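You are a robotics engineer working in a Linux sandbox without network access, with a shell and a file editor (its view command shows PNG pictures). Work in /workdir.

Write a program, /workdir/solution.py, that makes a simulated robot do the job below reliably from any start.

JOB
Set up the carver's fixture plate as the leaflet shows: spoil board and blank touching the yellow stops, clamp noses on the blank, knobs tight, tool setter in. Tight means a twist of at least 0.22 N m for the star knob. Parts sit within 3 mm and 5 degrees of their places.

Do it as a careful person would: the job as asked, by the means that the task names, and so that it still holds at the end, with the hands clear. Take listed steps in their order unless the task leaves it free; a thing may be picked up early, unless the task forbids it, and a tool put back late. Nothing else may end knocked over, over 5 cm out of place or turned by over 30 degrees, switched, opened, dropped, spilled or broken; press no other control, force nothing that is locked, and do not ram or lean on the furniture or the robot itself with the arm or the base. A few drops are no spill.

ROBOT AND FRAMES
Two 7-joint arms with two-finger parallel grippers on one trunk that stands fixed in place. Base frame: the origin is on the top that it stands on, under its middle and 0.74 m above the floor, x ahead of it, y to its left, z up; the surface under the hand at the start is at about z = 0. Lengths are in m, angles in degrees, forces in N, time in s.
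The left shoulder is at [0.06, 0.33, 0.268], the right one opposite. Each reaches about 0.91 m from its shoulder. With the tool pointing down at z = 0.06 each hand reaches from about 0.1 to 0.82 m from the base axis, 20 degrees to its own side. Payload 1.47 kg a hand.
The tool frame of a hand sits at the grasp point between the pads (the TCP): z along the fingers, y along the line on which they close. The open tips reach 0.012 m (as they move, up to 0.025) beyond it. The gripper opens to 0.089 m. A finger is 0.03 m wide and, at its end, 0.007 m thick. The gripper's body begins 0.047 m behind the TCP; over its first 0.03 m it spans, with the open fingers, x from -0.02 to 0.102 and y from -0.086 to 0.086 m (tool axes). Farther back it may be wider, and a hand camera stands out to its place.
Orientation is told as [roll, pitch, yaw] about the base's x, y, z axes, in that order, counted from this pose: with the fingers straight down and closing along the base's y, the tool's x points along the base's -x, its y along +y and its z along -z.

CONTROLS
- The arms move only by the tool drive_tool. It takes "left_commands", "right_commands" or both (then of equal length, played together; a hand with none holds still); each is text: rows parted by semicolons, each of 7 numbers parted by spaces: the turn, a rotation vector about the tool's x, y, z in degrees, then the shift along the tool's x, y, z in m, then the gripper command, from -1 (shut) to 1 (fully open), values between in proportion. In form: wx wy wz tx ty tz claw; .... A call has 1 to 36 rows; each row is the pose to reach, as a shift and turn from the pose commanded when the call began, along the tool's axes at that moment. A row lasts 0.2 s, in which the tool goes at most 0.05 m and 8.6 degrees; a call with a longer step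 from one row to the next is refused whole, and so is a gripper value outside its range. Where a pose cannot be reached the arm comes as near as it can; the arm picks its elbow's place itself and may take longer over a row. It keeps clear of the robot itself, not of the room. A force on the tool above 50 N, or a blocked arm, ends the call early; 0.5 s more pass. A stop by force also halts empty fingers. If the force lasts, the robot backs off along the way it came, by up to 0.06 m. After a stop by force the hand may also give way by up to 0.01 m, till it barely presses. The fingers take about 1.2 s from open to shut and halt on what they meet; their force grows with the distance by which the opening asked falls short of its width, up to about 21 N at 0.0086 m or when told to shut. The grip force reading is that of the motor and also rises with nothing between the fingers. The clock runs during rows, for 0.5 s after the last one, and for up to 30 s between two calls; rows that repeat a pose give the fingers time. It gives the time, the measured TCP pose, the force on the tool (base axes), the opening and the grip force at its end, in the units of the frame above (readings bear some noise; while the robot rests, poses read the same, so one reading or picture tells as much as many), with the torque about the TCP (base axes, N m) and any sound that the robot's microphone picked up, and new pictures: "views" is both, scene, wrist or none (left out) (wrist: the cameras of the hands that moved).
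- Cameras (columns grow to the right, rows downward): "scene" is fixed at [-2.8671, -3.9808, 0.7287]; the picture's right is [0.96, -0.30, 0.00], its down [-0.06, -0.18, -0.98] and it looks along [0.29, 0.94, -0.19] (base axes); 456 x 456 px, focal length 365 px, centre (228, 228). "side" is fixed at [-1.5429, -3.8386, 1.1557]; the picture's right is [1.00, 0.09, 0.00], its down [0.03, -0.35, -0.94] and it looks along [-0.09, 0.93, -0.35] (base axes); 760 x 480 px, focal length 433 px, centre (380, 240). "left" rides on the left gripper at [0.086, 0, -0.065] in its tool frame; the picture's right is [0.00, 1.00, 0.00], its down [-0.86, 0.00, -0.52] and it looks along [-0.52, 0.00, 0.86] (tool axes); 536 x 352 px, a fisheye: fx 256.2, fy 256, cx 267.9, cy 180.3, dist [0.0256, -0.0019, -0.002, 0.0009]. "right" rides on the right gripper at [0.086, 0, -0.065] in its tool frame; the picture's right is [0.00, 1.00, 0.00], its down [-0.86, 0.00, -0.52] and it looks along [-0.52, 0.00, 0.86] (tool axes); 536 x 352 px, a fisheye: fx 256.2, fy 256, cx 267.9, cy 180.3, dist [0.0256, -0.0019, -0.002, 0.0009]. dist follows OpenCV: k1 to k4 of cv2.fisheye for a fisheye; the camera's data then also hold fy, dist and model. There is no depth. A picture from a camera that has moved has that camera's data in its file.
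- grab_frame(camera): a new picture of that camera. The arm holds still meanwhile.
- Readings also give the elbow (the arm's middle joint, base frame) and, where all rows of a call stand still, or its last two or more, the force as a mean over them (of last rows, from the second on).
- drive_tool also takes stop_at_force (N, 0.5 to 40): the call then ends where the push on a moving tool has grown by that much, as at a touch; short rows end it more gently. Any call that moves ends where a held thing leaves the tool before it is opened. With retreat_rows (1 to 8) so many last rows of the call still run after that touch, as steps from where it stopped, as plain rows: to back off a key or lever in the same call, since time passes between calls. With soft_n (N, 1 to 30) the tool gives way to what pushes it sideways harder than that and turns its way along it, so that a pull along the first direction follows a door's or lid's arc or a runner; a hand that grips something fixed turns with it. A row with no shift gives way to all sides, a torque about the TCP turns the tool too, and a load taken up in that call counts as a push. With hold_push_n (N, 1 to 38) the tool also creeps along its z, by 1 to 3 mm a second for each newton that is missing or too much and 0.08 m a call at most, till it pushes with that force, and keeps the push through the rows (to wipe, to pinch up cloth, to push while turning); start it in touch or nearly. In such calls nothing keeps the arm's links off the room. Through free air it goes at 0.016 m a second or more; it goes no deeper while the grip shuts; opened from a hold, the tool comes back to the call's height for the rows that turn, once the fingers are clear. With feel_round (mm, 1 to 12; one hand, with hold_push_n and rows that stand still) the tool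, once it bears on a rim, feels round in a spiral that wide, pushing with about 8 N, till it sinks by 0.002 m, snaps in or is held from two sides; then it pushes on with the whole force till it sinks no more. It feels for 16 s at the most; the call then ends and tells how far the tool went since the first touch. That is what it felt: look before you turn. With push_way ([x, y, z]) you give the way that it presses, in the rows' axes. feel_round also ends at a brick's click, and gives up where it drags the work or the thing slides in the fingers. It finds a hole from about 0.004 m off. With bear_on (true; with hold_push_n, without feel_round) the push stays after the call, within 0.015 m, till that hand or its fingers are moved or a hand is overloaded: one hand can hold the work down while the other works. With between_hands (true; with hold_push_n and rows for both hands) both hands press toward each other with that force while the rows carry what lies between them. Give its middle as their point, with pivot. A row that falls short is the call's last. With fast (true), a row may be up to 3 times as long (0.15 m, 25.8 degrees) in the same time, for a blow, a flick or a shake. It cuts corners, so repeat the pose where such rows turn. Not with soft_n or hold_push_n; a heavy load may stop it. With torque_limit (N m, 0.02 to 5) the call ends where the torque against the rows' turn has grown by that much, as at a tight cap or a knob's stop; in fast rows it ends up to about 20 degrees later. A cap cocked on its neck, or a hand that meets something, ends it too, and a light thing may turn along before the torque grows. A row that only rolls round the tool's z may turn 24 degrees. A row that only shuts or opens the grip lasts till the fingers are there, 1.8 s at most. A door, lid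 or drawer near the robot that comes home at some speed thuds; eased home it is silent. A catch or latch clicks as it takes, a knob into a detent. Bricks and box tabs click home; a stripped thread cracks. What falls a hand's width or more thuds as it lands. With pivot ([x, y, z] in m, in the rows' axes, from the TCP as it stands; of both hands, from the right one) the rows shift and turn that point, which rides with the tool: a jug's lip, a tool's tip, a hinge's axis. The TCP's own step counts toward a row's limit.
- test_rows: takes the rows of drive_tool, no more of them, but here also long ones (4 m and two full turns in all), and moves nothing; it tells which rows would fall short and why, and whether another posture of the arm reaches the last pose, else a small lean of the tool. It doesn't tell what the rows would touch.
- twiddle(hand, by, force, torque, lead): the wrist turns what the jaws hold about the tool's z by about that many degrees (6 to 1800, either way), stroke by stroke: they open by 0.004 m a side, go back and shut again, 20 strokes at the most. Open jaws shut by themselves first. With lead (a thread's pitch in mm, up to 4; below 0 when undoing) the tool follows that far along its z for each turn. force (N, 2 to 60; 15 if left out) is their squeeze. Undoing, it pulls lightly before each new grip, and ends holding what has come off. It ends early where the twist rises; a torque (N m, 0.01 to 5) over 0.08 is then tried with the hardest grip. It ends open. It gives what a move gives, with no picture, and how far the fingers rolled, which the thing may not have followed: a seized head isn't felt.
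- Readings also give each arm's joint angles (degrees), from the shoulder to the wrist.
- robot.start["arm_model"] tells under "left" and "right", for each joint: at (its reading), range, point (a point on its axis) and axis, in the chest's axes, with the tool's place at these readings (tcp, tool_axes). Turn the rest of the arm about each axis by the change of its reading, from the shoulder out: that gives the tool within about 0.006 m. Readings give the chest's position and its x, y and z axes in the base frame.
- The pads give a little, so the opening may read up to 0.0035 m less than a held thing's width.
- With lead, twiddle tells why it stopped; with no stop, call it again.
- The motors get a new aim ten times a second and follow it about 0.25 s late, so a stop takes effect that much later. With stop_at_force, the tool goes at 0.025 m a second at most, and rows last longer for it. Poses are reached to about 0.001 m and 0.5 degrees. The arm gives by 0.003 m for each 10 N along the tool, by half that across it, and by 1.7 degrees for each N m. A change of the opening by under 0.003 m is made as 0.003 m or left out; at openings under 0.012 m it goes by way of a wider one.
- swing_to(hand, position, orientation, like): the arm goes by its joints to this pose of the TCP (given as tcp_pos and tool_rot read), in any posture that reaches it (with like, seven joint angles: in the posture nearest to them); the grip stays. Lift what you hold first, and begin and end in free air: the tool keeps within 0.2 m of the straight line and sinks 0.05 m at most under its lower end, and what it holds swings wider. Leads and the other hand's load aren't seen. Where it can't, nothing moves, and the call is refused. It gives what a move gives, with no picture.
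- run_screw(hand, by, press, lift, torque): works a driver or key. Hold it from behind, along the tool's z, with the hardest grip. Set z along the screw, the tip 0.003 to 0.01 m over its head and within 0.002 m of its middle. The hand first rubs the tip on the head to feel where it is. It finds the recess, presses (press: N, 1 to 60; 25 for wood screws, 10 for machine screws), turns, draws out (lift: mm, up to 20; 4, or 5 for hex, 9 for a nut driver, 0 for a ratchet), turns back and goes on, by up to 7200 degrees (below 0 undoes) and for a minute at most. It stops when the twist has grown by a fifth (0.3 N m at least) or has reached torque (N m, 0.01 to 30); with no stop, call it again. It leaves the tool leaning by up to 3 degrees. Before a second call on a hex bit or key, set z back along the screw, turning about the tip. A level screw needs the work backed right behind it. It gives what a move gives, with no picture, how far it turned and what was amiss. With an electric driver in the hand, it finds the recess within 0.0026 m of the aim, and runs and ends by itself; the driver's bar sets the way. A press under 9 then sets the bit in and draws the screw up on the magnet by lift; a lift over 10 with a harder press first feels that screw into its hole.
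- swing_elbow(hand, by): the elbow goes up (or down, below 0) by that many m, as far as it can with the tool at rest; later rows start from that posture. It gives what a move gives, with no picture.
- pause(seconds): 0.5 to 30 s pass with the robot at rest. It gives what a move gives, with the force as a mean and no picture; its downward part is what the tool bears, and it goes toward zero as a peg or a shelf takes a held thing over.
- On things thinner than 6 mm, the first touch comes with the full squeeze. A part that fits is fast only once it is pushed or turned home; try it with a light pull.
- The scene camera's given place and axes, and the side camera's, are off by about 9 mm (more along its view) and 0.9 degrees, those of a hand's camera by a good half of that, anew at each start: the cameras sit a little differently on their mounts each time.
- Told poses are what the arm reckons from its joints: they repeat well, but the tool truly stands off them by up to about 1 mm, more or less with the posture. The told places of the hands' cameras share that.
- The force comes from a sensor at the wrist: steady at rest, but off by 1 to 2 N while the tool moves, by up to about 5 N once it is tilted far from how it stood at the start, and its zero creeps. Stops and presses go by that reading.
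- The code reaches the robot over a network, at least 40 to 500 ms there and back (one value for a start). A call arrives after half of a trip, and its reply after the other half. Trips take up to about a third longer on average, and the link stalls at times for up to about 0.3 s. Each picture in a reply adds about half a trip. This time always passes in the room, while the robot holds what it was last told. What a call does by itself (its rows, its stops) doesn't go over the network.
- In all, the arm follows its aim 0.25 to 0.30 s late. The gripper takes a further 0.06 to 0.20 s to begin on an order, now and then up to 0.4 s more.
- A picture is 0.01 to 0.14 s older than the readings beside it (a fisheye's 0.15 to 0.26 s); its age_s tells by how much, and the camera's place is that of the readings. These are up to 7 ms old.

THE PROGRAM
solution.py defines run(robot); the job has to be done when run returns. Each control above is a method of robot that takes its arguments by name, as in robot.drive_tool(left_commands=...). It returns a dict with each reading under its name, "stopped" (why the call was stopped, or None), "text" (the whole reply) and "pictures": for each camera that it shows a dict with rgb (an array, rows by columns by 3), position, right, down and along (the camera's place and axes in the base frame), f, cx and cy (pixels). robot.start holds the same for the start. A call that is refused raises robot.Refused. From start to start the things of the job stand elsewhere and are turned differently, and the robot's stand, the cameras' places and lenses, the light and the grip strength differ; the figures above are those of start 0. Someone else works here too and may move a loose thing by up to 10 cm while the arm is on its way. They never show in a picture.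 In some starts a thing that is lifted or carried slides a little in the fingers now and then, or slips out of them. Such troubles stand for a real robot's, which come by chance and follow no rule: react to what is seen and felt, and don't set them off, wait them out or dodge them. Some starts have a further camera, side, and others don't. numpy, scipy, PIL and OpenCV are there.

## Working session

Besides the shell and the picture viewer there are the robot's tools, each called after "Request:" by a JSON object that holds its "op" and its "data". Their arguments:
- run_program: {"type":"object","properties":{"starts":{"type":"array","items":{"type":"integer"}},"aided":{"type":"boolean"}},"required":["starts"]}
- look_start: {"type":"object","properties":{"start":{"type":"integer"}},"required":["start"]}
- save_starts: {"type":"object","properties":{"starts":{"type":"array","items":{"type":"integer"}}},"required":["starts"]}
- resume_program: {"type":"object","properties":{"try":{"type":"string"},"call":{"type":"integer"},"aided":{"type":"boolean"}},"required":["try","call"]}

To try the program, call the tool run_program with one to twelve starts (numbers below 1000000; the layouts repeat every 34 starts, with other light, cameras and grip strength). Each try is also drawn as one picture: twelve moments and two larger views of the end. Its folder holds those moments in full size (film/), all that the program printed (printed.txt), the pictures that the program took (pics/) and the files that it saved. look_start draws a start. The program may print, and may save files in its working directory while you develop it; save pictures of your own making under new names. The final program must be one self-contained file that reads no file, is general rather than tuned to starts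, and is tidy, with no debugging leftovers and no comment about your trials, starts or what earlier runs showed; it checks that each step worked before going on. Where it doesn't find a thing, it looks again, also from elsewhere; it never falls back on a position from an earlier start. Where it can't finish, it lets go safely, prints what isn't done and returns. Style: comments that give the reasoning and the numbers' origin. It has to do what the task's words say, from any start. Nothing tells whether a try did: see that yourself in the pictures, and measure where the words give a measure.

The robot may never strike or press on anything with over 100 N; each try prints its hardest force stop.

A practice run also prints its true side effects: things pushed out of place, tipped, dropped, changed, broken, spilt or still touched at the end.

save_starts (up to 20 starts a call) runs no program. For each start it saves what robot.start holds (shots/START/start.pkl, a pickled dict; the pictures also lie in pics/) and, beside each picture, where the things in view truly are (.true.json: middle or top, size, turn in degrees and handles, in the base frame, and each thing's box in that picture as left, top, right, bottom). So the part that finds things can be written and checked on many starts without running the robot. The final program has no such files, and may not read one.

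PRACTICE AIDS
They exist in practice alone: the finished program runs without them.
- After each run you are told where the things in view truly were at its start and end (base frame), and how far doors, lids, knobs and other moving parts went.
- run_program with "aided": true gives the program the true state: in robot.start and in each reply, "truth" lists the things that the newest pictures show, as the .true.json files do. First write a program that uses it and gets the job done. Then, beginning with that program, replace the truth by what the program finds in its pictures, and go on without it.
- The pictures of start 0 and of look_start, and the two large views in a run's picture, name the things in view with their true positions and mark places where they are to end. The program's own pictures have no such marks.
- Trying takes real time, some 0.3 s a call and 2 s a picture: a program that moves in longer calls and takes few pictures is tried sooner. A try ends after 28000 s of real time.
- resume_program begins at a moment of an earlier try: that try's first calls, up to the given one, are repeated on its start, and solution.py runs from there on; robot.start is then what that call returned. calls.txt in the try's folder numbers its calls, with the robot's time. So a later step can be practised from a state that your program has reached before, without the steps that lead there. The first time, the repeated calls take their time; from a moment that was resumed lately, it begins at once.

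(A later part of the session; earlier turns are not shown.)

```bash
cd /workdir && cat src/c_motion.py
```

```text
# --------------------------------------------------------------------------------------- moving

# Apart from the leaflet, the highest thing is a knob set on its stud's tip, at 0.086 m.
CLUTTER = 0.09
HOVER = CLUTTER + 0.015
# Air to leave round the arm's links, which settle up to 0.01 m off the planned posture, and round
# the hand and the robot's own parts, whose places are known better. On its way it takes more.
AIR, CLOSE_AIR, WAY_AIR = 0.016, 0.006, 0.028
# How much of that air may be gone once the arm has settled.
SETTLING = 0.0055
# swing_to wants this much more than drive_tool toward the mast and the other arm.
SWING_AIR = 0.01
# The robot's own guard zones have their margin built in; rows may still land 1 mm off.
GUARD_AIR = 0.002
# Joint travel left unused: elbow and wrist never pass through straight, where the arm's way is
# hard to foresee, and near the last joint's limit drive_tool would swing the elbow out instead.
JOINT_RESERVE = np.radians([(8, 8), (8, 8), (8, 8), (35, 6), (6, 6), (103, 35), (22, 22)])
# With the upper arm twisted further than this (radians), swing_to often finds no way on.
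PLAIN_TWIST = 1.5
# An idle arm waits folded high over its own shoulder, where the other can pass under it.
REST = np.radians([0, -30, 0, 70, 0, 125, 0])
# A joint's weight in the length of a way: the first ones move the most.
JOINT_WEIGHTS = np.array([1, 1, 0.8, 0.8, 0.5, 0.5, 0.3])
# The right arm's links as balls, sized from the other hand's pictures; the left is its mirror image.
# Each is (joint that carries it, x, y, z from the shoulder with all joints at zero, radius).
LINK_BALLS = np.array([
    (0, 0, 0, 0, 0.066), (1, 0, 0.073, 0, 0.062), (1, 0, 0.073, 0.06, 0.06), (1, 0, 0.071, 0.113, 0.06),
    (1, 0, 0, 0.13, 0.057), (2, 0, 0, 0.19, 0.056), (2, 0.005, 0.012, 0.255, 0.057), (2, 0.052, 0.035, 0.293, 0.057),
    (3, 0.052, -0.02, 0.293, 0.056), (3, 0.052, -0.075, 0.293, 0.059), (3, 0.014, -0.075, 0.335, 0.058),
    (3, -0.025, -0.063, 0.375, 0.058), (3, -0.025, 0, 0.385, 0.056), (3, -0.025, 0, 0.44, 0.056),
    (4, -0.025, 0, 0.49, 0.055), (4, -0.025, -0.035, 0.54, 0.048), (4, -0.025, -0.054, 0.59, 0.047),
    (4, -0.025, -0.048, 0.637, 0.052), (5, -0.025, 0.016, 0.636, 0.054), (5, -0.065, 0, 0.636, 0.052),
    (6, -0.101, 0, 0.64, 0.056), (6, -0.101, 0, 0.707, 0.052)])


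def hand_balls(opening):
    """The gripper and its camera as (x, y, z, radius) in the tool frame."""
    w, tip = opening / 2, tip_reach(opening)
    pairs = [(0, w + 0.005, tip - 0.014, 0.019), (0, w + 0.012, tip - 0.046, 0.022),
             (0, min(w + 0.022, 0.06), tip - 0.08, 0.03), (0.003, 0.028, -0.075, 0.037), (0, 0.022, -0.122, 0.045)]
    single = [(-0.04, 0, -0.1, 0.03), (0.058, 0, -0.107, 0.026), (0.092, 0, -0.081, 0.029)]
    return np.array(pairs + [(x, -y, z, r) for x, y, z, r in pairs] + single)


def ball_gap(points, balls):
    """How far each point lies outside the nearest of some balls."""
    return (cdist(points.reshape(-1, 3), balls[:, :3]) - balls[:, 3]).min(1).reshape(points.shape[:-1])


def apply_each(poses, points):
    return (poses[..., :3, :3] @ points[..., None])[..., 0] + poses[..., :3, 3]


def carry(tools, points):
    """Points of the tool frame in the base frame, for each of many tool poses."""
    return points @ tools[:, :3, :3].transpose(0, 2, 1) + tools[:, None, :3, 3]


class Room:
    """What the arms keep clear of. The bench stands in a corner, with walls left and ahead.

    Until they are seen, the walls count as close and the leaflet as standing anywhere.
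    """

    def __init__(self):
        self.left, self.front = 0.48, 0.66
        self.leaflet = None

    @property
    def floor(self):
        return LEAFLET_BODY[:, 2].max() + 0.01 if self.leaflet is None else CLUTTER

    def gap(self, points):
        # The bench is 1.2 m wide; on the next one, nothing tall stands within 0.22 m of it.
        gaps = [self.left - points[..., 1], self.front - points[..., 0], points[..., 1] - self.left + 1.42]
        if self.leaflet is not None:
            local = apply(inv(self.leaflet), points)
            gaps.append((local @ LEAFLET_FACES[:, :3].T + LEAFLET_FACES[:, 3]).max(-1))
        return np.min(gaps, 0)


class Chain:
    """An arm's kinematics, for many postures (radians) at once."""

    def __init__(self, start, side):
        model = start["arm_model"][side]
        chest = pose(Rotation.from_matrix(np.transpose(start["chest axes"])).as_matrix(), start["chest position"])
        self.told = np.radians(model["at"])
        self.limits = np.radians(model["range"]) + JOINT_RESERVE * (1, -1)
        self.points = apply(chest, model["point"])
        self.axes = unit(np.array(model["axis"]) @ chest[:3, :3].T)
        self.tool = chest @ pose(Rotation.from_matrix(np.transpose(model["tool_axes"])).as_matrix(), model["tcp"])
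        self.shoulder = self.points[0]
        self.column = COLUMN + (*self.shoulder[:2], 0, 0)
        self.handed = np.sign(self.axes[0, 2])
        self.carriers = LINK_BALLS[:, 0].astype(int)
        upright = self.shoulder + LINK_BALLS[:, 1:4] * (1, self.handed, 1)
        self.middles = apply_each(inv(self.moves(np.zeros((1, 7)))[0, self.carriers]), upright)

    def moves(self, q):
        """How each link has moved from the posture for which the model was told."""
        K = np.cross(np.eye(3), self.axes[:, None])
        change = (q - self.told)[..., None, None]
        moves = np.tile(np.eye(4), (len(q), 7, 1, 1))
        moves[..., :3, :3] += np.sin(change) * K + (1 - np.cos(change)) * (K @ K)
        moves[..., :3, 3] = self.points - apply_each(moves, self.points)
        for joint in range(1, 7):
            moves[:, joint] = moves[:, joint - 1] @ moves[:, joint]
        return moves

    def forward(self, q):
        """The tool poses, and a point on and the direction of each joint's axis."""
        moves = self.moves(q)
        points = apply_each(moves, self.points)
        return moves[:, 6] @ self.tool, points, apply_each(moves, self.points + self.axes) - points

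    def solve(self, targets, q):
        """The postures nearest to q that reach the targets, as drive_tool picks them, and which do."""
        q, todo = q.copy(), np.arange(len(q))
        for _ in range(25):
            tools, points, axes = self.forward(q[todo])
            turns = Rotation.from_matrix(targets[todo, :3, :3] @ tools[:, :3, :3].transpose(0, 2, 1)).as_rotvec()
            error = np.hstack([targets[todo, :3, 3] - tools[:, :3, 3], 0.3 * turns])
            J = np.concatenate([np.cross(axes, tools[:, None, :3, 3] - points), 0.3 * axes], 2)
            step = (J @ np.linalg.solve(J.transpose(0, 2, 1) @ J + 2e-4 * np.eye(6), error[..., None]))[..., 0]
            q[todo] += step / np.maximum(1, abs(step).max(1, keepdims=True) / 0.35)
            todo = todo[abs(error).max(1) > 2e-4]
            if not len(todo):
                break
        return q, ~np.isin(np.arange(len(q)), todo)

    def postures(self, targets):
        """All postures for each target, with the number of the target that each one reaches.

        With the last joint given, the wrist's place is known; that fixes the elbow's bend, and the
        rest follows in closed form, twice for the wrist and twice again for the shoulder.
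        """
        def about(axis, angles):
            return Rotation.from_rotvec(np.outer(angles, axis)).as_matrix()

        def seen_from(R, v):
            return (v[..., None, :] @ R)[:, 0]

        (tool,), (points,), _ = self.forward(np.zeros((1, 7)))
        upper, fore, hand = np.diff([points[1], points[3], points[5], tool[:3, 3]], axis=0)
        choices = itertools.product(range(len(targets)), np.linspace(*self.limits[6], 42)[1:-1], (1, -1))
        which, q7, branch = np.array(list(choices)).T
        which, twist = which.astype(int), self.handed * Z
        R6 = targets[which, :3, :3] @ tool[:3, :3].T @ about(twist, -q7)
        wrist = targets[which, :3, 3] - R6 @ hand - self.shoulder
        bend = ((wrist ** 2).sum(1) - upper @ upper - fore @ fore) / (2 * norm(upper) * norm(fore))
        q4 = np.radians(angle(upper, fore)) + np.arccos(np.clip(bend, -1, 1))
        in4, in6 = seen_from(about(Y, q4), upper) + fore, seen_from(R6, wrist)
        lean = in4[:, 2] / np.hypot(in6[:, 0], in6[:, 2])
        q6 = np.arctan2(-in6[:, 0], in6[:, 2]) + branch * np.arccos(np.clip(lean, -1, 1))
        R5 = R6 @ about(Y, -q6)
        in5 = seen_from(R5, wrist) * np.sign(in4[:, :1])
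        q5 = self.handed * np.arctan2(-in5[:, 1], in5[:, 0])
        R3 = R5 @ about(twist, -q5) @ about(Y, -q4)
        q1, q3 = self.handed * np.arctan2([R3[:, 1, 2], R3[:, 2, 1]], [R3[:, 0, 2], -R3[:, 2, 0]])
        q = np.c_[q1, np.arccos(np.clip(R3[:, 2, 2], -1, 1)), q3, q4, q5, q6, q7]
        q = np.vstack([q, q * (1, -1, 1, 1, 1, 1, 1) + (np.pi, 0, np.pi, 0, 0, 0, 0)])
        q = (q + np.pi) % (2 * np.pi) - np.pi
        keep = np.tile((abs(bend) < 1) & (abs(lean) < 1), 2) & self.allows(q)
        return q[keep], np.tile(which, 2)[keep]

    def guard_gap(self, points):
        """How far points lie outside the zone round this arm's column that the robot keeps its hands out of.

        By test_rows it is 0.068 m in radius, and set forward by 17 mm at the foot and 7 mm higher up.
        """
        x, y, z = np.moveaxis(points - self.shoulder * (1, 1, 0), -1, 0)
        return np.hypot(x - np.where(z < 0.095, 0.017, 0.007), y) - 0.068 + np.maximum(z - 0.19, 0)

    def allows(self, q):
        return ((q > self.limits[:, 0]) & (q < self.limits[:, 1])).all(1)

    def balls(self, q, hand):
        """The tool poses, and the middles and radii of the links' balls followed by the hand's."""
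        moves = self.moves(q)
        tools = moves[:, 6] @ self.tool
        middles = np.concatenate([apply_each(moves[:, self.carriers], self.middles), carry(tools, hand[:, :3])], 1)
        return tools, middles, np.r_[LINK_BALLS[:, 4], hand[:, 3]]


class Arm:
    """One arm with its hand and camera. load: the held part's corners in the tool frame."""

    def __init__(self, robot, side, room):
        self.robot, self.side, self.room = robot, side, room
        self.chain = Chain(robot.start, side)
        self.other = None
        self.mount, self.plate = CAMERA_MOUNT, None
        self.tint = bench_tint(np.asarray(robot.start["pictures"][side]["rgb"]))
        self.aim, self.load = FULL_OPENING, NO_LOAD
        self.tried, self.shunned = self.chain.told, []
        self.dice = np.random.default_rng(0)
        self.read(robot.start)

    def read(self, reply):
        rotation = Rotation.from_euler("xyz", reply[self.side + "_tool_rot"], degrees=True).as_matrix()
        self.T = pose(rotation, reply[self.side + "_tcp_pos"]) @ TOOL_DOWN
        self.q = np.radians(reply[self.side + "_joint angles"])
        self.opening = reply[self.side + "_opening"]
        self.force = np.array(reply[self.side + "_force"])
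        self.reply = reply

    def call(self, control, **arguments):
        """Use one of the robot's controls; tells why it was stopped, if it was."""
        try:
            self.read(getattr(self.robot, control)(**arguments))
        except self.robot.Refused as refusal:
            raise Trouble(f"{control} was refused: {refusal}") from None
        return self.reply["stopped"]

    def rows(self, poses):
        """Rows count from the measured pose, so the servo's steady error cancels out."""
        steps = [inv(self.T) @ T for T in poses]
        rows = [(*Rotation.from_matrix(step[:3, :3]).as_rotvec(degrees=True), *step[:3, 3], 2 * self.aim / FULL_OPENING - 1)
                for step in steps]
        return {self.side + "_commands": "; ".join(" ".join(f"{value:.5f}" for value in row) for row in rows)}

    def foreseen(self, poses):
        """The postures in which drive_tool would go through poses, beginning with the present one."""
        return np.vstack(list(itertools.accumulate(poses, lambda q, T: self.chain.solve(T[None], q)[0], initial=self.q[None])))

    def can_drive(self, poses):
        """Whether the robot finds that it can reach poses, and the arm would stay clear of the room in them."""
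        air = self.clearance(self.foreseen(poses), self.opening, self.load, self.other.q, aloft=False)
        return air.min() > AIR - SETTLING and "fall short" not in self.robot.test_rows(**self.rows(poses))["text"]

    def drive(self, poses, views="none", **options):
        """Go through poses, one a row."""
        for first in range(0, len(poses), 36):
            stopped = self.call("drive_tool", **self.rows(poses[first:first + 36]), views=views, **options)
            if stopped:
                return stopped
        return None

    def move(self, target, step=0.04, start=None, **options):
        """Go straight to a pose; start: where the line begins, if the tool stands a little off it."""
        return self.drive(line(self.T if start is None else start, target, step), **options)

    def feel(self, target):
        """Take a small step and tell the force on the tool once it rests."""
        self.drive([target] * 4)
        return np.array(self.reply.get(self.side + "_mean force", self.force))

    def set_opening(self, opening):
        self.aim = float(np.clip(opening, 0, FULL_OPENING))
        self.drive([self.T] * 2)

    def picture(self):
        """Two still rows first, because a picture is up to 0.26 s older than the readings."""
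        self.drive([self.T] * 2, views="wrist")
        if self.side not in self.reply["pictures"]:
            self.call("grab_frame", camera=self.side)
        return self.view()

    def view(self):
        view = View(self.reply["pictures"][self.side], self.side, self.T, self.mount, self.tint)
        view.clear &= ~view.cover([apply(self.T, box(*size)) for size in hand_boxes(self.opening)[:9]], 2)
        return view

    def clearance(self, q, opening, load, other_q, aloft=True):
        """The least air round the arm in each posture; aloft: also under the hand and its load."""
        hand = hand_balls(opening)
        if len(load):
            # Five balls along the load's longest extent.
            middle = load.mean(0)
            along = np.linalg.svd(load - middle, full_matrices=False)[2][0]
            reach = (load - middle) @ along
            girth = norm(load - middle - np.outer(reach, along), axis=1).max()
            spots = middle + np.outer(np.linspace(-1, 1, 5) * max(abs(reach).max() - girth / 2, 0), along)
            hand = np.vstack([hand, np.c_[spots, np.full(5, girth)]])
        tools, middles, radii = self.chain.balls(q, hand)
        _, theirs, their_radii = self.other.chain.balls(other_q[None], hand_balls(FULL_OPENING))
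        robot = np.vstack([MAST, self.other.chain.column, np.c_[theirs[0], their_radii]])
        # Links can meet only if three or more joints lie between them.
        carriers = np.r_[self.chain.carriers, np.full(len(hand), 7)]
        near, far = np.nonzero(carriers[:, None] + 3 <= carriers)
        apart = [ball_gap(middles, robot) - radii - SWING_AIR * aloft,
                 (ball_gap(middles, self.chain.column) - radii)[:, carriers > 2],
                 norm(middles[:, near] - middles[:, far], axis=2) - radii[near] - radii[far]]
        shell = carry(tools, np.vstack([hand_shell(round(opening, 2)), load]))
        gaps = [gap + AIR - CLOSE_AIR for gap in (*apart, self.room.gap(shell))]
        gaps += [arm.chain.guard_gap(shell[:, :len(shell[0]) - len(load)]) + AIR - GUARD_AIR for arm in (self, self.other)]
        gaps += [(self.room.gap(middles) - radii)[:, (carriers > 0) & (carriers < 7)],
                 (middles[..., 2] - radii - self.room.floor + WAY_AIR)[:, (carriers > 1) & (carriers < 6)]]
        if aloft:
            gaps.append(shell[..., 2] - self.room.floor + WAY_AIR)
        return np.min([gap.reshape(len(q), -1).min(1) for gap in gaps], 0)

    def reach(self, tools, opening, load=NO_LOAD):
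        """For each tool pose, the best posture to come straight down on it from, and its cost.

        The cost is infinite where there is none. The other arm is taken to be at rest.
        """
        tools = np.array(tools)
        best, costs = np.zeros((len(tools), 7)), np.full(len(tools), np.inf)
        lifts = np.maximum(HOVER - carry(tools, np.vstack([hand_corners(opening), load]))[..., 2].min(1), 0)
        q, which = self.chain.postures(tools)
        # Prefer a plain posture near the present one, not stretched, with the last joint well in range.
        cost = (0.12 * norm((q - self.q) * JOINT_WEIGHTS, axis=1) + 0.25 * abs(q[:, 2]) + 0.25 * abs(q[:, 4])
                + 0.4 * ramp(abs(q[:, 6]), 2.0, 2.7) + 0.5 * ramp(q[:, 3], 0.9, 0.5) + (abs(q[:, 2]) > PLAIN_TWIST))
        # Each target's postures are tried from the cheapest on, four at a time.
        order = np.lexsort((cost, which))
        rank = np.arange(len(q)) - np.searchsorted(which[order], which[order])
        for batch in range(12):
            trying = order[(rank // 4 == batch) & (cost[order] < costs[which[order]])]
            posture, air = q[trying], np.full(len(trying), np.inf)
            for share in (0, 0.5, 1):
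                if len(trying):
                    raised = tools[which[trying]]
                    raised[:, 2, 3] += share * lifts[which[trying]]
                    posture, reached = self.chain.solve(raised, posture)
                    air = np.minimum(air, self.clearance(posture, opening, load, REST, aloft=share == 1))
                    keep = reached & self.chain.allows(posture) & (air > AIR)
                    trying, posture, air = trying[keep], posture[keep], air[keep]
            # A posture in which things went wrong costs more, and is given up after the third time.
            mishaps = ramp(cdist(posture, np.reshape(self.shunned, (-1, 7))), 0.5, 0.2).sum(1)
            totals = cost[trying] + 0.6 * ramp(air, WAY_AIR, AIR) + np.where(mishaps < 2.5, mishaps, np.inf)
            for n, above, total in zip(which[trying], posture, totals):
                if total < costs[n]:
                    best[n], costs[n] = above, total
        return best, costs

    def route(self, goal):
        """Postures that lead to the goal by straight joint moves, from a lazily checked road map."""
        def air(q):
            return self.clearance(q, self.opening, self.load, self.other.q)

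        def tilt(q):
            return np.degrees(np.arccos(np.clip(-self.chain.forward(q)[0][:, 2, 2], -1, 1)))

        def free(q):
            """Near the ends, which may be tight, less air has to do."""
            needed = (at_ends - 0.003 + 0.025 * cdist(q * JOINT_WEIGHTS, nodes[:2] * JOINT_WEIGHTS)).min(1)
            return (air(q) > np.minimum(needed, WAY_AIR)) & (tilt(q) < most_tilt) & (abs(q[:, 2]) < most_twist)

        nodes, verdicts = np.array([self.q, goal]), {}
        # swing_to keeps to the posture asked for only while the tool points more or less down.
        at_ends, most_tilt = air(nodes), max(45, tilt(nodes).max() + 5)
        most_twist = max(PLAIN_TWIST, *abs(nodes[:, 2])) + 0.2
        for spread in (None, 0, 0.25, 0.5, 0.9):
            if spread is not None:
                q = np.linspace(self.q, goal, 7).repeat(8, 0) + self.dice.normal(0, spread, (56, 7))
                raised = self.chain.forward(q)[0]
                raised[:, 2, 3] += np.tile(np.linspace(0.02, 0.23, 8), 7)
                raised[:, :3, :3] = Rotation.from_rotvec(np.cross(Z, raised[:, :3, 2])).as_matrix() @ raised[:, :3, :3]
                q = self.chain.solve(raised, q)[0]
                nodes = np.vstack([nodes, q[self.chain.allows(q) & free(q)]])
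            # Every further leg costs a halt; a length of zero means that there is no leg.
            lengths = cdist(nodes * JOINT_WEIGHTS, nodes * JOINT_WEIGHTS) + 0.3
            for _ in range(120):
                for leg in [leg for leg, fine in verdicts.items() if not fine]:
                    lengths[leg] = 0
                before = dijkstra(lengths, indices=0, return_predecessors=True)[1]
                way = [1]
                while way[0] > 0:
                    way.insert(0, before[way[0]])
                if way[0] < 0:
                    break
                for a, b in zip(way, way[1:]):
                    if (a, b) not in verdicts:
                        steps = 3 + int(norm((nodes[a] - nodes[b]) * JOINT_WEIGHTS) / 0.04)
                        verdicts[a, b] = free(np.linspace(nodes[a], nodes[b], steps)).all()
                if all(verdicts[leg] for leg in zip(way, way[1:])):
                    return nodes[way[1:]]
        raise Trouble(f"the {self.side} arm finds no free way")

    def rise(self):
        """Go straight up until the hand and its load are above everything on the bench.

        If the robot's guard holds it down, it first backs out the way the fingers point.
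        """
        for back in (0, 0.008, 0.016, 0.016):
            short = HOVER - apply(self.T, np.vstack([hand_corners(self.opening), self.load]))[:, 2].min()
            if short < 0.008:
                return None
            start = self.T @ shift(-back * Z)
            stopped = self.drive([start] * bool(back) + line(start, shift(short * Z) @ start, 0.025))
            if stopped:
                return stopped
        return "it cannot rise"

    def off(self, q):
        """How far the arm stands off a posture, from the elbow on: a plumb upper arm may turn on the spot."""
        here, there = self.chain.balls(np.array([self.q, q]), hand_balls(self.opening))[1]
        return norm(here - there, axis=1)[np.flatnonzero(self.chain.carriers > 1)[0]:].max()

    def legs(self, start, end):
        """swing_to moves all joints evenly unless the tool strays 0.2 m or sinks 0.05 m; such legs are halved."""
        path = self.chain.forward(np.linspace(start, end, 15))[0][:, :3, 3]
        if norm(path - np.linspace(path[0], path[-1], 15), axis=1).max() < 0.15 and path[:, 2].min() > path[[0, -1], 2].min() - 0.03:
            return [end]
        return self.legs(start, (start + end) / 2) + self.legs((start + end) / 2, end)

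    def swing(self, q):
        tools = self.chain.forward(np.linspace(self.q, q, 15))[0]
        angles = Rotation.from_matrix((tools[-1] @ TOOL_DOWN)[:3, :3]).as_euler("xyz", degrees=True)
        try:
            return self.call("swing_to", hand=self.side, position=tools[-1, :3, 3].tolist(), orientation=angles.tolist(),
                             like=np.degrees(q).tolist())
        except Trouble:
            # drive_tool can follow the same way, if the postures that it will pick are free too.
            rows = [T for a, b in zip(tools, tools[1:]) for T in line(a, b, 0.03)]
            postures = self.foreseen(rows)
            air = self.clearance(postures, self.opening, self.load, self.other.q)
            if air.min() < min(air[0] - 0.003, AIR) or not self.chain.allows(postures[-1:]):
                raise
            return self.drive(rows)

    def travel(self, goal):
        """Go to a posture above the bench's clutter; the way is planned anew if a leg ends off its posture."""
        self.tried = goal
        stopped = self.rise()
        for _ in range(4 * (not stopped and abs(goal - self.q).max() > 0.01)):
            for q in [q for leg in itertools.pairwise([self.q, *self.route(goal)]) for q in self.legs(*leg)]:
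                stopped = self.swing(q)
                if stopped or self.off(q) > 0.025 or abs(self.q - q).max() > 0.3:
                    break
            if stopped or self.off(goal) < 0.025:
                break
        if stopped:
            raise Trouble(f"the {self.side} arm was stopped on its way: {stopped}")
        if norm((self.chain.forward(goal[None])[0][0] - self.T)[:3, 3]) > 0.02:
            raise Trouble(f"the {self.side} arm does not get there")

    def retire(self):
        if abs(self.q - REST).max() > 0.15:
            self.travel(REST)


def line(start, end, step):
    """Poses from start to end, at most step and 7 degrees apart."""
    count = int(max(norm(end[:3, 3] - start[:3, 3]) / step, np.degrees(norm(rotation_between(start, end))) / 7)) + 1
    return [blend(start, end, (n + 1) / count) for n in range(count)]


class Relief:
    """The heights of things on the bench on a 1 mm grid, widened by each of several margins."""
    CORNER = np.array([-0.15, -0.85])
    MARGINS = (1, 2, 3, 5, 8, 12)

    def __init__(self, bodies):
        # Heights are stored in half millimetres.
        self.height = np.zeros((1700, 1000), np.uint8)
        for corners in sorted(bodies, key=lambda corners: corners[:, 2].max()):
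            rim = cv2.convexHull(np.round((corners[:, :2] - self.CORNER) * 8000).astype(np.int32))
            cv2.fillConvexPoly(self.height, rim, min(round(corners[:, 2].max() * 2000), 255), shift=3)
        self.widened = np.stack([cv2.dilate(self.height, disc(margin)) for margin in self.MARGINS], 2)

    def cells(self, points):
        cells = np.clip(np.round((points[..., :2] - self.CORNER) * 1000).astype(int), 0, (999, 1699))
        return cells[..., 1], cells[..., 0]

    def margin(self, points):
        """The widest margin (m) with which points can come straight down to where they are."""
        points = points[points[:, 2] < CLUTTER + 0.005]
        fits = (self.widened[self.cells(points)] / 2000 + 0.0008 < points[:, 2:]).all(0)
        return max(np.compress(fits, self.MARGINS), default=0) / 1000
```

```bash
cd /workdir && cat src/d_bench.py src/dev.py x_boards.py fin.py t51.py build.sh
```

```text
# ---------------------------------------------------------------------------- knowing the bench

# Beyond this range a pixel is wider than 1.8 mm, too coarse for a stop's outline.
SIGHT = 0.46
# One pose suits a view clearly better than another if its misfit is lower by this much.
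CLEARLY = 0.12
# How far a fitted part may seem off its place (see RESTING), and what shows of it once fitted.
SEATED = np.array([0.0002, 0.0002, 0.0001, 0.002, 0.002, 0.003])
PROUD = {STOP: STOP.looking(STOP.pieces[1:]), POST: POST.looking(POST.pieces[1:]),
         SETTER: SETTER.looking([lathe((0.016, POCKET_DEPTH), (0.016, 0.027))]),
         BLANK: BLANK.looking([slab(0.18, 0.056, STACK) - SPOIL.height * Z])}
BALL = lathe(*((np.cos(a), np.sin(a)) for a in np.radians([-75, -45, -15, 15, 45, 75]))) * 1.1


class Bench:
    """What is known of the things on the bench, and the looking that keeps it up to date."""

    def __init__(self, robot):
        self.room = Room()
        self.arms = left, right = [Arm(robot, side, self.room) for side in ("left", "right")]
        left.other, right.other = right, left
        self.uprights = np.vstack([MAST, left.chain.column, right.chain.column])
        self.screens = [BALL * ball[3] + ball[:3] for ball in MAST]
        self.screens += [body + arm.chain.shoulder * (1, 1, 0) for body in COLUMN_BODIES for arm in self.arms]
        self.arm = left
        self.plate = None
        self.parts = []
        self.overviews = []

    def loose(self, shape):
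        return [part for part in self.parts if part.shape is shape and part.place is None and part.held is None]

    def movable(self):
        return [part for shape in SHAPES if shape is not BLOCK for part in self.loose(shape)]

    def lying_on(self, part):
        """The loose parts that rest on a part or hang over it."""
        outline = np.vstack(part.bodies)
        return [other for other in self.movable() if other.middle[2] > part.middle[2] + 0.002
                and beyond(outline, apply(other.T, other.shape.skin)).min() < 0.001]

    def missing(self, shape):
        return shape.count - sum(part.shape is shape for part in self.parts)

    def set_plate(self, plate):
        self.plate = plate
        for part in self.parts:
            if part.place is not None:
                part.T = plate @ part.place

    def on_plate(self, point):
        return (abs(apply(inv(self.plate), point)[:2]) < PLATE_BODY[:, :2].max(0)).all()

    def relief(self, without=None):
        bodies = [apply(self.plate, body) for body in (PLATE_BODY, *STUD_BODIES)]
        return Relief(bodies + [body for part in self.parts if part is not without for body in part.bodies])

    def send(self, arm, q, opening=None):
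        """Bring an arm to a posture; only one arm is ever out over the bench."""
        arm.other.retire()
        self.arm = arm
        if arm.plate is not None:
            self.set_plate(arm.plate)
        if opening is not None and opening < arm.aim:
            arm.set_opening(opening)
        arm.travel(q)
        if opening is not None and opening > arm.aim:
            arm.set_opening(opening)

    def look(self):
        """A picture from where the working hand is, with all that hides the bench marked."""
        view = self.arm.picture()
        view.clear &= ~view.cover(self.screens)
        if self.room.leaflet is not None and self.arm.plate is not None:
            self.paint(view)
        return view

    def look_at(self, point, distance, unlike=()):
        """Aim a camera at a point, from another side than those of the views in unlike.

        Where none can be aimed, the view is the one from where the hand happens to be.
        """
        tools, costs = [], []
        for yaw, pitch, further in itertools.product(range(0, 360, 30), (0, 20, -20), (0, 0.05, 0.12)):
            tool = tool_pose((0, 0, 0), yaw, pitch)
            camera = tool @ CAMERA_MOUNT
            tool[:3, 3] = point - camera[:3, 3] - (distance + further) * camera[:3, 2]
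            ray = point - np.outer(np.linspace(0.05, distance, 8), camera[:3, 2])
            tools.append(tool)
            costs.append(15 * further + 0.5 * (pitch < 0) + 2 * (min(self.room.gap(ray).min(), ball_gap(ray, self.uprights).min()) < 0.02)
                         + sum(3 * ramp(angle(camera[:2, 2], view.T[:2, 2]), 100, 20) for view in unlike))
        options = []
        for arm in self.arms:
            postures, reach = arm.reach(tools, arm.opening, arm.load)
            options += [(cost + 0.6 * (arm is not self.arm), arm, q) for cost, q in zip(reach + costs, postures)]
        for _, arm, q in sorted((option for option in options if np.isfinite(option[0])), key=lambda option: option[0])[:3]:
            try:
                self.send(arm, q)
                break
            except Trouble as trouble:
                print(f"Looking from elsewhere: {trouble}.")
        return self.look()

    def measure_room(self):
        """Walls stand where the bench's colour ends; the leaflet stands behind the plate."""
        origin = np.array([0.3, 0, 0]) if self.plate is None else self.plate[:3, 3] * (1, 1, 0)
        left = bench_edge(self.overviews, origin, Y, np.linspace(-0.15, 0.3, 40))
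        front = bench_edge(self.overviews, origin, X, np.r_[np.linspace(-0.5, -0.3, 20), np.linspace(0.3, 0.5, 20)])
        if left is not None:
            self.room.left = origin[1] + left - 0.005
        if front is not None:
            self.room.front = origin[0] + front - 0.005
        if self.plate is not None:
            self.room.leaflet = find_leaflet(self.overviews, self.plate)

    def get_bearings(self):
        """Find the walls, the plate and the leaflet, and calibrate both hand cameras on the plate."""
        self.overviews = [arm.view() for arm in self.arms]
        self.measure_room()
        self.plate = find_plate(self.overviews)
        for y in (0.1, -0.1, 0.3, -0.3, 0.0):
            if self.plate is None:
                self.overviews.append(self.look_at(np.array([0.3, y, 0]), 0.45, unlike=self.overviews[-1:]))
                self.plate = find_plate(self.overviews[-1:])
        if self.plate is None:
            raise Trouble("the fixture plate is nowhere to be seen")
        self.measure_room()
        for arm in self.arms[::-1]:
            self.calibrate_camera(arm)
        self.measure_room()

    def calibrate_camera(self, arm):
        """Only the last joint turns between the views, so the arm's own error stays the same."""
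        for height in (0.14, 0.17, 0.2):
            tools = [tool_pose(apply(self.plate, [-0.01, 0, height]), yaw) for yaw in range(0, 360, 45)]
            postures, costs = arm.reach(tools, FULL_OPENING)
            views = []
            for roll in np.radians([-135, -45, 45, 135]) if np.isfinite(costs.min()) else ():
                self.send(arm, np.r_[postures[costs.argmin(), :6], roll])
                views.append(self.look())
            mount, plate, error = calibrate(views, self.plate)
            if error < 0.6:
                for view in self.overviews + views:
                    if view.side == arm.side:
                        view.set_mount(mount)
                arm.mount, arm.plate = mount, plate
                self.set_plate(plate)
                self.overviews += views
                return
        raise Trouble(f"the {arm.side} camera cannot make out the plate's rings")

    def annotate(self, view):
        """Mark the leaflet, what lies off the bench, and the plate with its painted rings."""
        view.clear &= ~view.cover([apply(self.room.leaflet, LEAFLET_BODY)], 2)
        x, y, _ = view.ground(np.dstack(np.indices(view.a.shape)[::-1]), 0).transpose(2, 0, 1)
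        # The plate stands in the middle of the bench's width, and the robot at its near edge.
        view.clear &= (x > -0.07) & (x < self.room.front) & (abs(y - self.plate[1, 3]) < self.room.left - self.plate[1, 3])
        self.paint(view)

    def paint(self, view):
        view.on_bench &= ~view.cover([apply(self.plate, PLATE_BODY)], 3)
        for shape in (STOP, POST, SETTER):
            rings = [apply(self.plate, lathe((radius + 0.001, 0)) + (*xy, 0)) for xy, radius, colour in RINGS if colour is shape]
            view.painted[shape] = view.cover(rings, 2)

    def levels(self, view, uv, shape):
        """The heights of the flat tops on which a part seen at a pixel may rest."""
        tops = [apply(self.plate, PLATE_BODY)]
        tops += [np.vstack(part.bodies) for part in self.parts if part.place is not None
                 or (part.shape in WOODS and shape not in WOODS and part.held is None)]
        levels = []
        for corners in sorted(tops, key=lambda corners: -corners[:, 2].max()):
            level = corners[:, 2].max()
            outside = beyond(corners, view.ground(uv, level + 0.01))
            if outside < min(shape.radius / 2, 0.02):
                levels.append(level)
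            if outside < -0.008:
                return levels
        return levels + [0]

    def sightings(self, view, colour, settled):
        """The parts of one colour that a view shows, apart from the settled ones."""
        left_over = (view.mask(colour[0]) > 0.5) & view.usable(colour[0])
        left_over &= ~view.cover([body for part in settled for body in part.bodies], 4)
        left_over = cv2.morphologyEx(left_over.astype(np.uint8), cv2.MORPH_OPEN, disc(1)) > 0
        found, patches = [], blobs(left_over, 25)
        while patches and len(found) < 4:
            patch, middle = patches.pop(0)
            distance = norm(view.ground(middle, 0.015) - view.eye)
            # Seen end on, the slimmest part still fills a sixth of its bounding circle.
            filled = patch.sum() / (np.pi * (view.focal[0] * colour[0].radius / distance) ** 2)
            if distance > SIGHT or not 0.07 < filled < 2.5:
                continue
            # Wood is told by its tint against the bench, unless the hand has just put it there.
            known = [part.shape for part in self.parts if part.shape in colour and part.handled and part not in settled
                     and beyond(np.vstack(part.bodies), view.ground(middle, part.middle[2])) < 0]
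            shape = colour[0] if colour is not WOODS else known[0] if known else view.wood_kind(patch)
            guesses = guess_poses(view, shape, patch, self.levels(view, middle, shape))
            part = Part(shape, guesses, [view]) if guesses else None
            # The plate's holes and the shade under the clamps can pass for parts, but only roughly.
            if part and part.shown_in(view) and part.misfit < (0.4 if self.on_plate(part.middle) else 0.7):
                found.append(part)
                patches += blobs(patch & ~view.cover(part.bodies, 4), 25)
        return found

    def digest(self, view, focus=None):
        """Bring the list of parts up to date with a view; focus is measured afresh in any case."""
        self.annotate(view)
        for colour in COLOURS:
            settled, open_to_change, gone = [], [], []
            for part in (part for part in self.parts if part.shape in colour):
                seen, coloured = view.agreement(part.shape, part.T)
                distance = norm(part.middle - view.eye)
                better = distance < 0.85 * part.range or len(part.views) < 2 or coloured < 0.6
                if part.place is not None or part.held is not None:
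                    settled.append(part)
                elif seen > 0.6 and coloured < 0.25 and distance < SIGHT:
                    gone.append(part)
                else:
                    (open_to_change if part is focus or (seen > 0.7 and better) else settled).append(part)
            for new in self.sightings(view, colour, settled):
                # It is a known part if it lies where that one does, or else if that one has vanished.
                same = ([part for part in open_to_change if beyond(np.vstack(part.bodies), new.middle) < 0.012]
                        or [part for part in gone if part.shape is new.shape])
                if same:
                    old = min(same, key=lambda part: norm(part.middle - new.middle))
                    old.take_in(new)
                    (gone if old in gone else open_to_change).remove(old)
                else:
                    self.parts.append(new)
            self.parts = [part for part in self.parts if part not in gone]
            for shape in colour:
                while self.missing(shape) < 0:
                    self.parts.remove(max(self.loose(shape), key=lambda part: part.misfit + part.range))

    def showing(self, part, T, view):
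        """A view with all marked that may hide a part in a pose.

        A body cannot hide the part if a plane has it on one side, and part and camera on the other.
        """
        own = np.vstack([apply(T, part.shape.corners), view.eye])
        if part.place is not None:
            own = own[own[:, 2] > self.plate[2, 3] - 0.001]
        others = [body for other in self.parts if other is not part for body in other.bodies]
        others += [apply(self.plate, body) for body in (PLATE_BODY, *STUD_BODIES)]
        hiding = [body for body in others if not ((body.min(0) > own.max(0) - 0.001) | (body.max(0) < own.min(0) + 0.001)).any()]
        view = copy.copy(view)
        view.clear = view.clear & ~view.cover(hiding, 2)
        return view

    def astray(self, part, view):
        """Whether a view shows a fitted part off its place (None if it shows too little), and its pose there."""
        view = self.showing(part, part.T, view)
        shape, verdict, T = PROUD.get(part.shape, part.shape), None, part.T
        seen, coloured = view.agreement(shape, part.T)
        if seen > 0.35 and norm(part.middle - view.eye) < 0.3:
            T, misfit = fit(shape, part.T, [view], searches=(10, 6, 3, 3))
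            off, turned = norm((T - part.T)[:2, 3]), np.degrees(norm(rotation_between(T, part.T)))
            # The pose found has to suit the edges clearly better than the right one does.
            gain = fit(shape, part.T, [view], SEATED, searches=(3, 3))[1] - misfit
            verdict = coloured < 0.3 or (gain > CLEARLY and (off > 0.0025 or (shape.spin > 90 and turned > 4)))
            dev("   check", part.shape.name, f"seen {seen:.2f} col {coloured:.2f} misfit {misfit:.2f} gain {gain:.2f} off {off * 1000:.1f} turned {turned:.1f}", "ASTRAY" * int(verdict))
        return verdict, T

    def inspect(self, part):
        """Look at a part from close by and from other sides, until its pose is beyond doubt."""
        taken = part.views[-1:]
        for _ in range(3):
            taken.append(self.look_at(part.middle, 0.2, unlike=taken))
            self.digest(taken[-1], part)
            if part not in self.parts or part.certain:
                return

    def survey(self, wanted=SHAPES, first=()):
        """Look over the bench, first from afar and then closer from other sides, until all is found."""
        y = self.plate[1, 3]
        spots = [(0.5, y + 0.33), (0.17, y + 0.33), (0.12, y), (0.52, y), (0.5, y - 0.33), (0.17, y - 0.33)]
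        if self.arm.side == "right":
            spots.reverse()
        spots = [*first, *spots]
        taken = [[] for _ in spots]
        for distance in (0.33, 0.26, 0.3):
            for spot, views in zip(spots, taken):
                if not any(self.missing(shape) for shape in wanted):
                    return
                views.append(self.look_at(np.array([*spot[:2], 0]), distance, unlike=views))
                self.digest(views[-1])


# ======================================================================= DEV ONLY
import pickle, time, traceback, zlib
_real_run = run
LOG = []
OUT = []
import builtins
_print = builtins.print
def print(*a): OUT.append(' '.join(map(str, a)) + '\n')
def _slim(r):
    r = dict(r)
    r['pictures'] = {k: {**v, 'rgb': cv2.imencode('.png', np.asarray(v['rgb']))[1].tobytes()} for k, v in (r.get('pictures') or {}).items() if k in ('left', 'right')}
    return r
class Spy:
    def __init__(s, robot):
        s.r = robot; s.start = robot.start; s.Refused = robot.Refused
        LOG.append(('start', {}, _slim(robot.start)))
    def __getattr__(s, name):
        def f(**kw):
            try: r = getattr(s.r, name)(**kw)
            except s.Refused as e:
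                LOG.append((name, kw, str(e))); print(f'[{len(LOG)-1}] REFUSED', name, e); raise
            LOG.append((name, kw, _slim(r)))
            for k in r:
                if 'leant' in k or 'sound' in k or 'heard' in k: print(f'[{len(LOG)-1}] !!!', k, r[k] if 'leant' not in k else '')
            if name == 'swing_to':
                d = np.abs(np.array(r[kw['hand'] + '_joint angles']) - kw['like']).max()
                if d > 25: print(f'[{len(LOG)-1}] swing off by {d:.1f} deg')
            return r
        return f
def run(robot):
    t0 = time.process_time()
    try: _real_run(Spy(robot))
    except Exception: print(traceback.format_exc()[-1500:])
    pickle.dump(LOG, open('log.pkl', 'wb'))
    print(f'calls {len(LOG)} cpu {time.process_time()-t0:.0f}')
    open('dev.txt', 'w').write(''.join(OUT))
    _print(''.join(l for l in OUT if not l.startswith('[') or '!!!' in l or 'REFUSED' in l)[-1500:])
def dev(*a):
    print(f'[{len(LOG)-1}]', *[np.round(x, 4 if np.abs(x).max() < 0.7 and np.ndim(x) == 0 else 2 if np.abs(x).max() > 0.7 else 3) if isinstance(x, (float, np.ndarray)) else x for x in a])

_survey = Bench.survey
def _snap(b, *a):
    _survey(b, *a)
    if not a:
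        pickle.dump(dict(plate=b.plate, room=vars(b.room), arms=[(x.mount, x.plate) for x in b.arms], parts=[(p.shape.name, p.T, p.misfit) for p in b.parts]), open('bench.pkl', 'wb'))
        dev('surveyed; missing', {s.name: b.missing(s) for s in SHAPES if b.missing(s)})
Bench.survey = _snap
STEPS[5:] = []
# last known truth of fitted parts relative to nominal: python3 fin.py runs...
import sys,glob,pickle,numpy as np
NOM={'yellow stop':[(0,.0982),(.0362,.05),(.0362,-.05)],'red heel post':[(.088,0),(-.088,.048),(-.088,-.048)],'blue strap clamp':[(.059,0),(-.059,.048),(-.059,-.048)],'star knob':[(.05,0),(-.05,.048),(-.05,-.048)],'spoil board':[(0,0)],'thick carving blank':[(0,0)],'green tool setter':[(.07,-.108)]}
for pat in sys.argv[1:]:
  for f in sorted(glob.glob(f'/workdir/runs/{pat}/log.pkl')):
    log=pickle.load(open(f,'rb'));P=pickle.load(open(f.replace('log.pkl','bench.pkl'),'rb'))['plate'][:2,3];last={}
    for i,(n,kw,r) in enumerate(log):
        for t in (r.get('truth',[]) if isinstance(r,dict) else []):
            for k,xy in enumerate(NOM.get(t['name'],[])):
                if np.hypot(*(np.array(t['centre'][:2])-P-xy))<.012 and t['centre'][2]<.08:last[t['name'],k]=t
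    K=[last[k]['centre'][:2]-np.array(NOM[k[0]][k[1]]) for k in last if 'knob' in k[0] or 'setter' in k[0] or 'post' in k[0]]
    if not K:K=[P]
    P=np.mean(K,0);out=f.split('/')[-2].ljust(12)
    for (nm,k),t in sorted(last.items(),key=lambda x:(list(NOM).index(x[0][0]),x[0][1])):
        d=(np.array(t['centre'][:2])-P-NOM[nm][k])*1000
        if nm[0] in 'yr':out+=f" {nm[0]}{t['tilt']}"
        elif 'bo' in nm or 'blank' in nm or 'clamp' in nm:out+=f" {nm.split()[-1][:3]}({d[0]:.1f},{d[1]:.1f},{abs(t['yaw'])-90:.0f}{'' if not t['tilt'] else ' t%d'%t['tilt']})"
        else:out+=f" {nm.split()[-1][0]}{t['centre'][2]*1000:.0f}{'' if not t['tilt'] else 't%d'%t['tilt']}"
    print(out)
# stops' tilt and boards over time
import sys,glob,pickle,numpy as np
for run in sys.argv[1:]:
    print(run)
    log=pickle.load(open(f'runs/{run}/log.pkl','rb'));P=pickle.load(open(f'runs/{run}/bench.pkl','rb'))['plate'][:2,3];P=np.array([.333 if P[0]>.31 else .283,round(P[1]*20)/20-.002])
    dv={}
    for l in open(f'runs/{run}/dev.txt'):
        if l[0]=='[' and any(k in l for k in ('push','] board','twiddle','insert','ASTRAY')):dv.setdefault(int(l[1:l.index(']')]),[]).append(l.strip()[:70])
    last=None;pend=[]
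    for i,(n,kw,r) in enumerate(log):
        pend+=dv.get(i,[])
        if not isinstance(r,dict):continue
        s={}
        for t in r.get('truth',[]):
            d=(np.array(t['centre'][:2])-P)*1000
            if t['centre'][2]>.08:continue
            if 'stop' in t['name']:
                for k,xy in enumerate([(0,98.2),(36.2,50),(36.2,-50)]):
                    if np.hypot(*(d-xy))<6:s[f'y{k}']=t['tilt']
            if ('board' in t['name'] or 'blank' in t['name']) and np.hypot(*d)<15:s[t['name'][-5:]]=(*d.round().astype(int).tolist(),abs(t['yaw'])-90)
        if 'board' in s or 'blank' in s:
            new={**(last or {}),**s}
            if new!=last:print('   ',[p for p in pend[-3:]]);print(' ',i,dict(sorted(new.items())));pend=[]
            last=new
#!/bin/bash
# ./build.sh [final | experiment.py]
cd /workdir
join() { for f in "$@"; do cat $f; echo; echo; done | sed -e :a -e '/^\n*$/{$d;N;ba' -e '}'; }
if [ "$1" = final ]; then join src/[a-z]_*.py > solution.py; else join src/[a-z]_*.py $1 src/dev.py > solution.py; fi
python3 -m py_compile solution.py && wc -l solution.py
```

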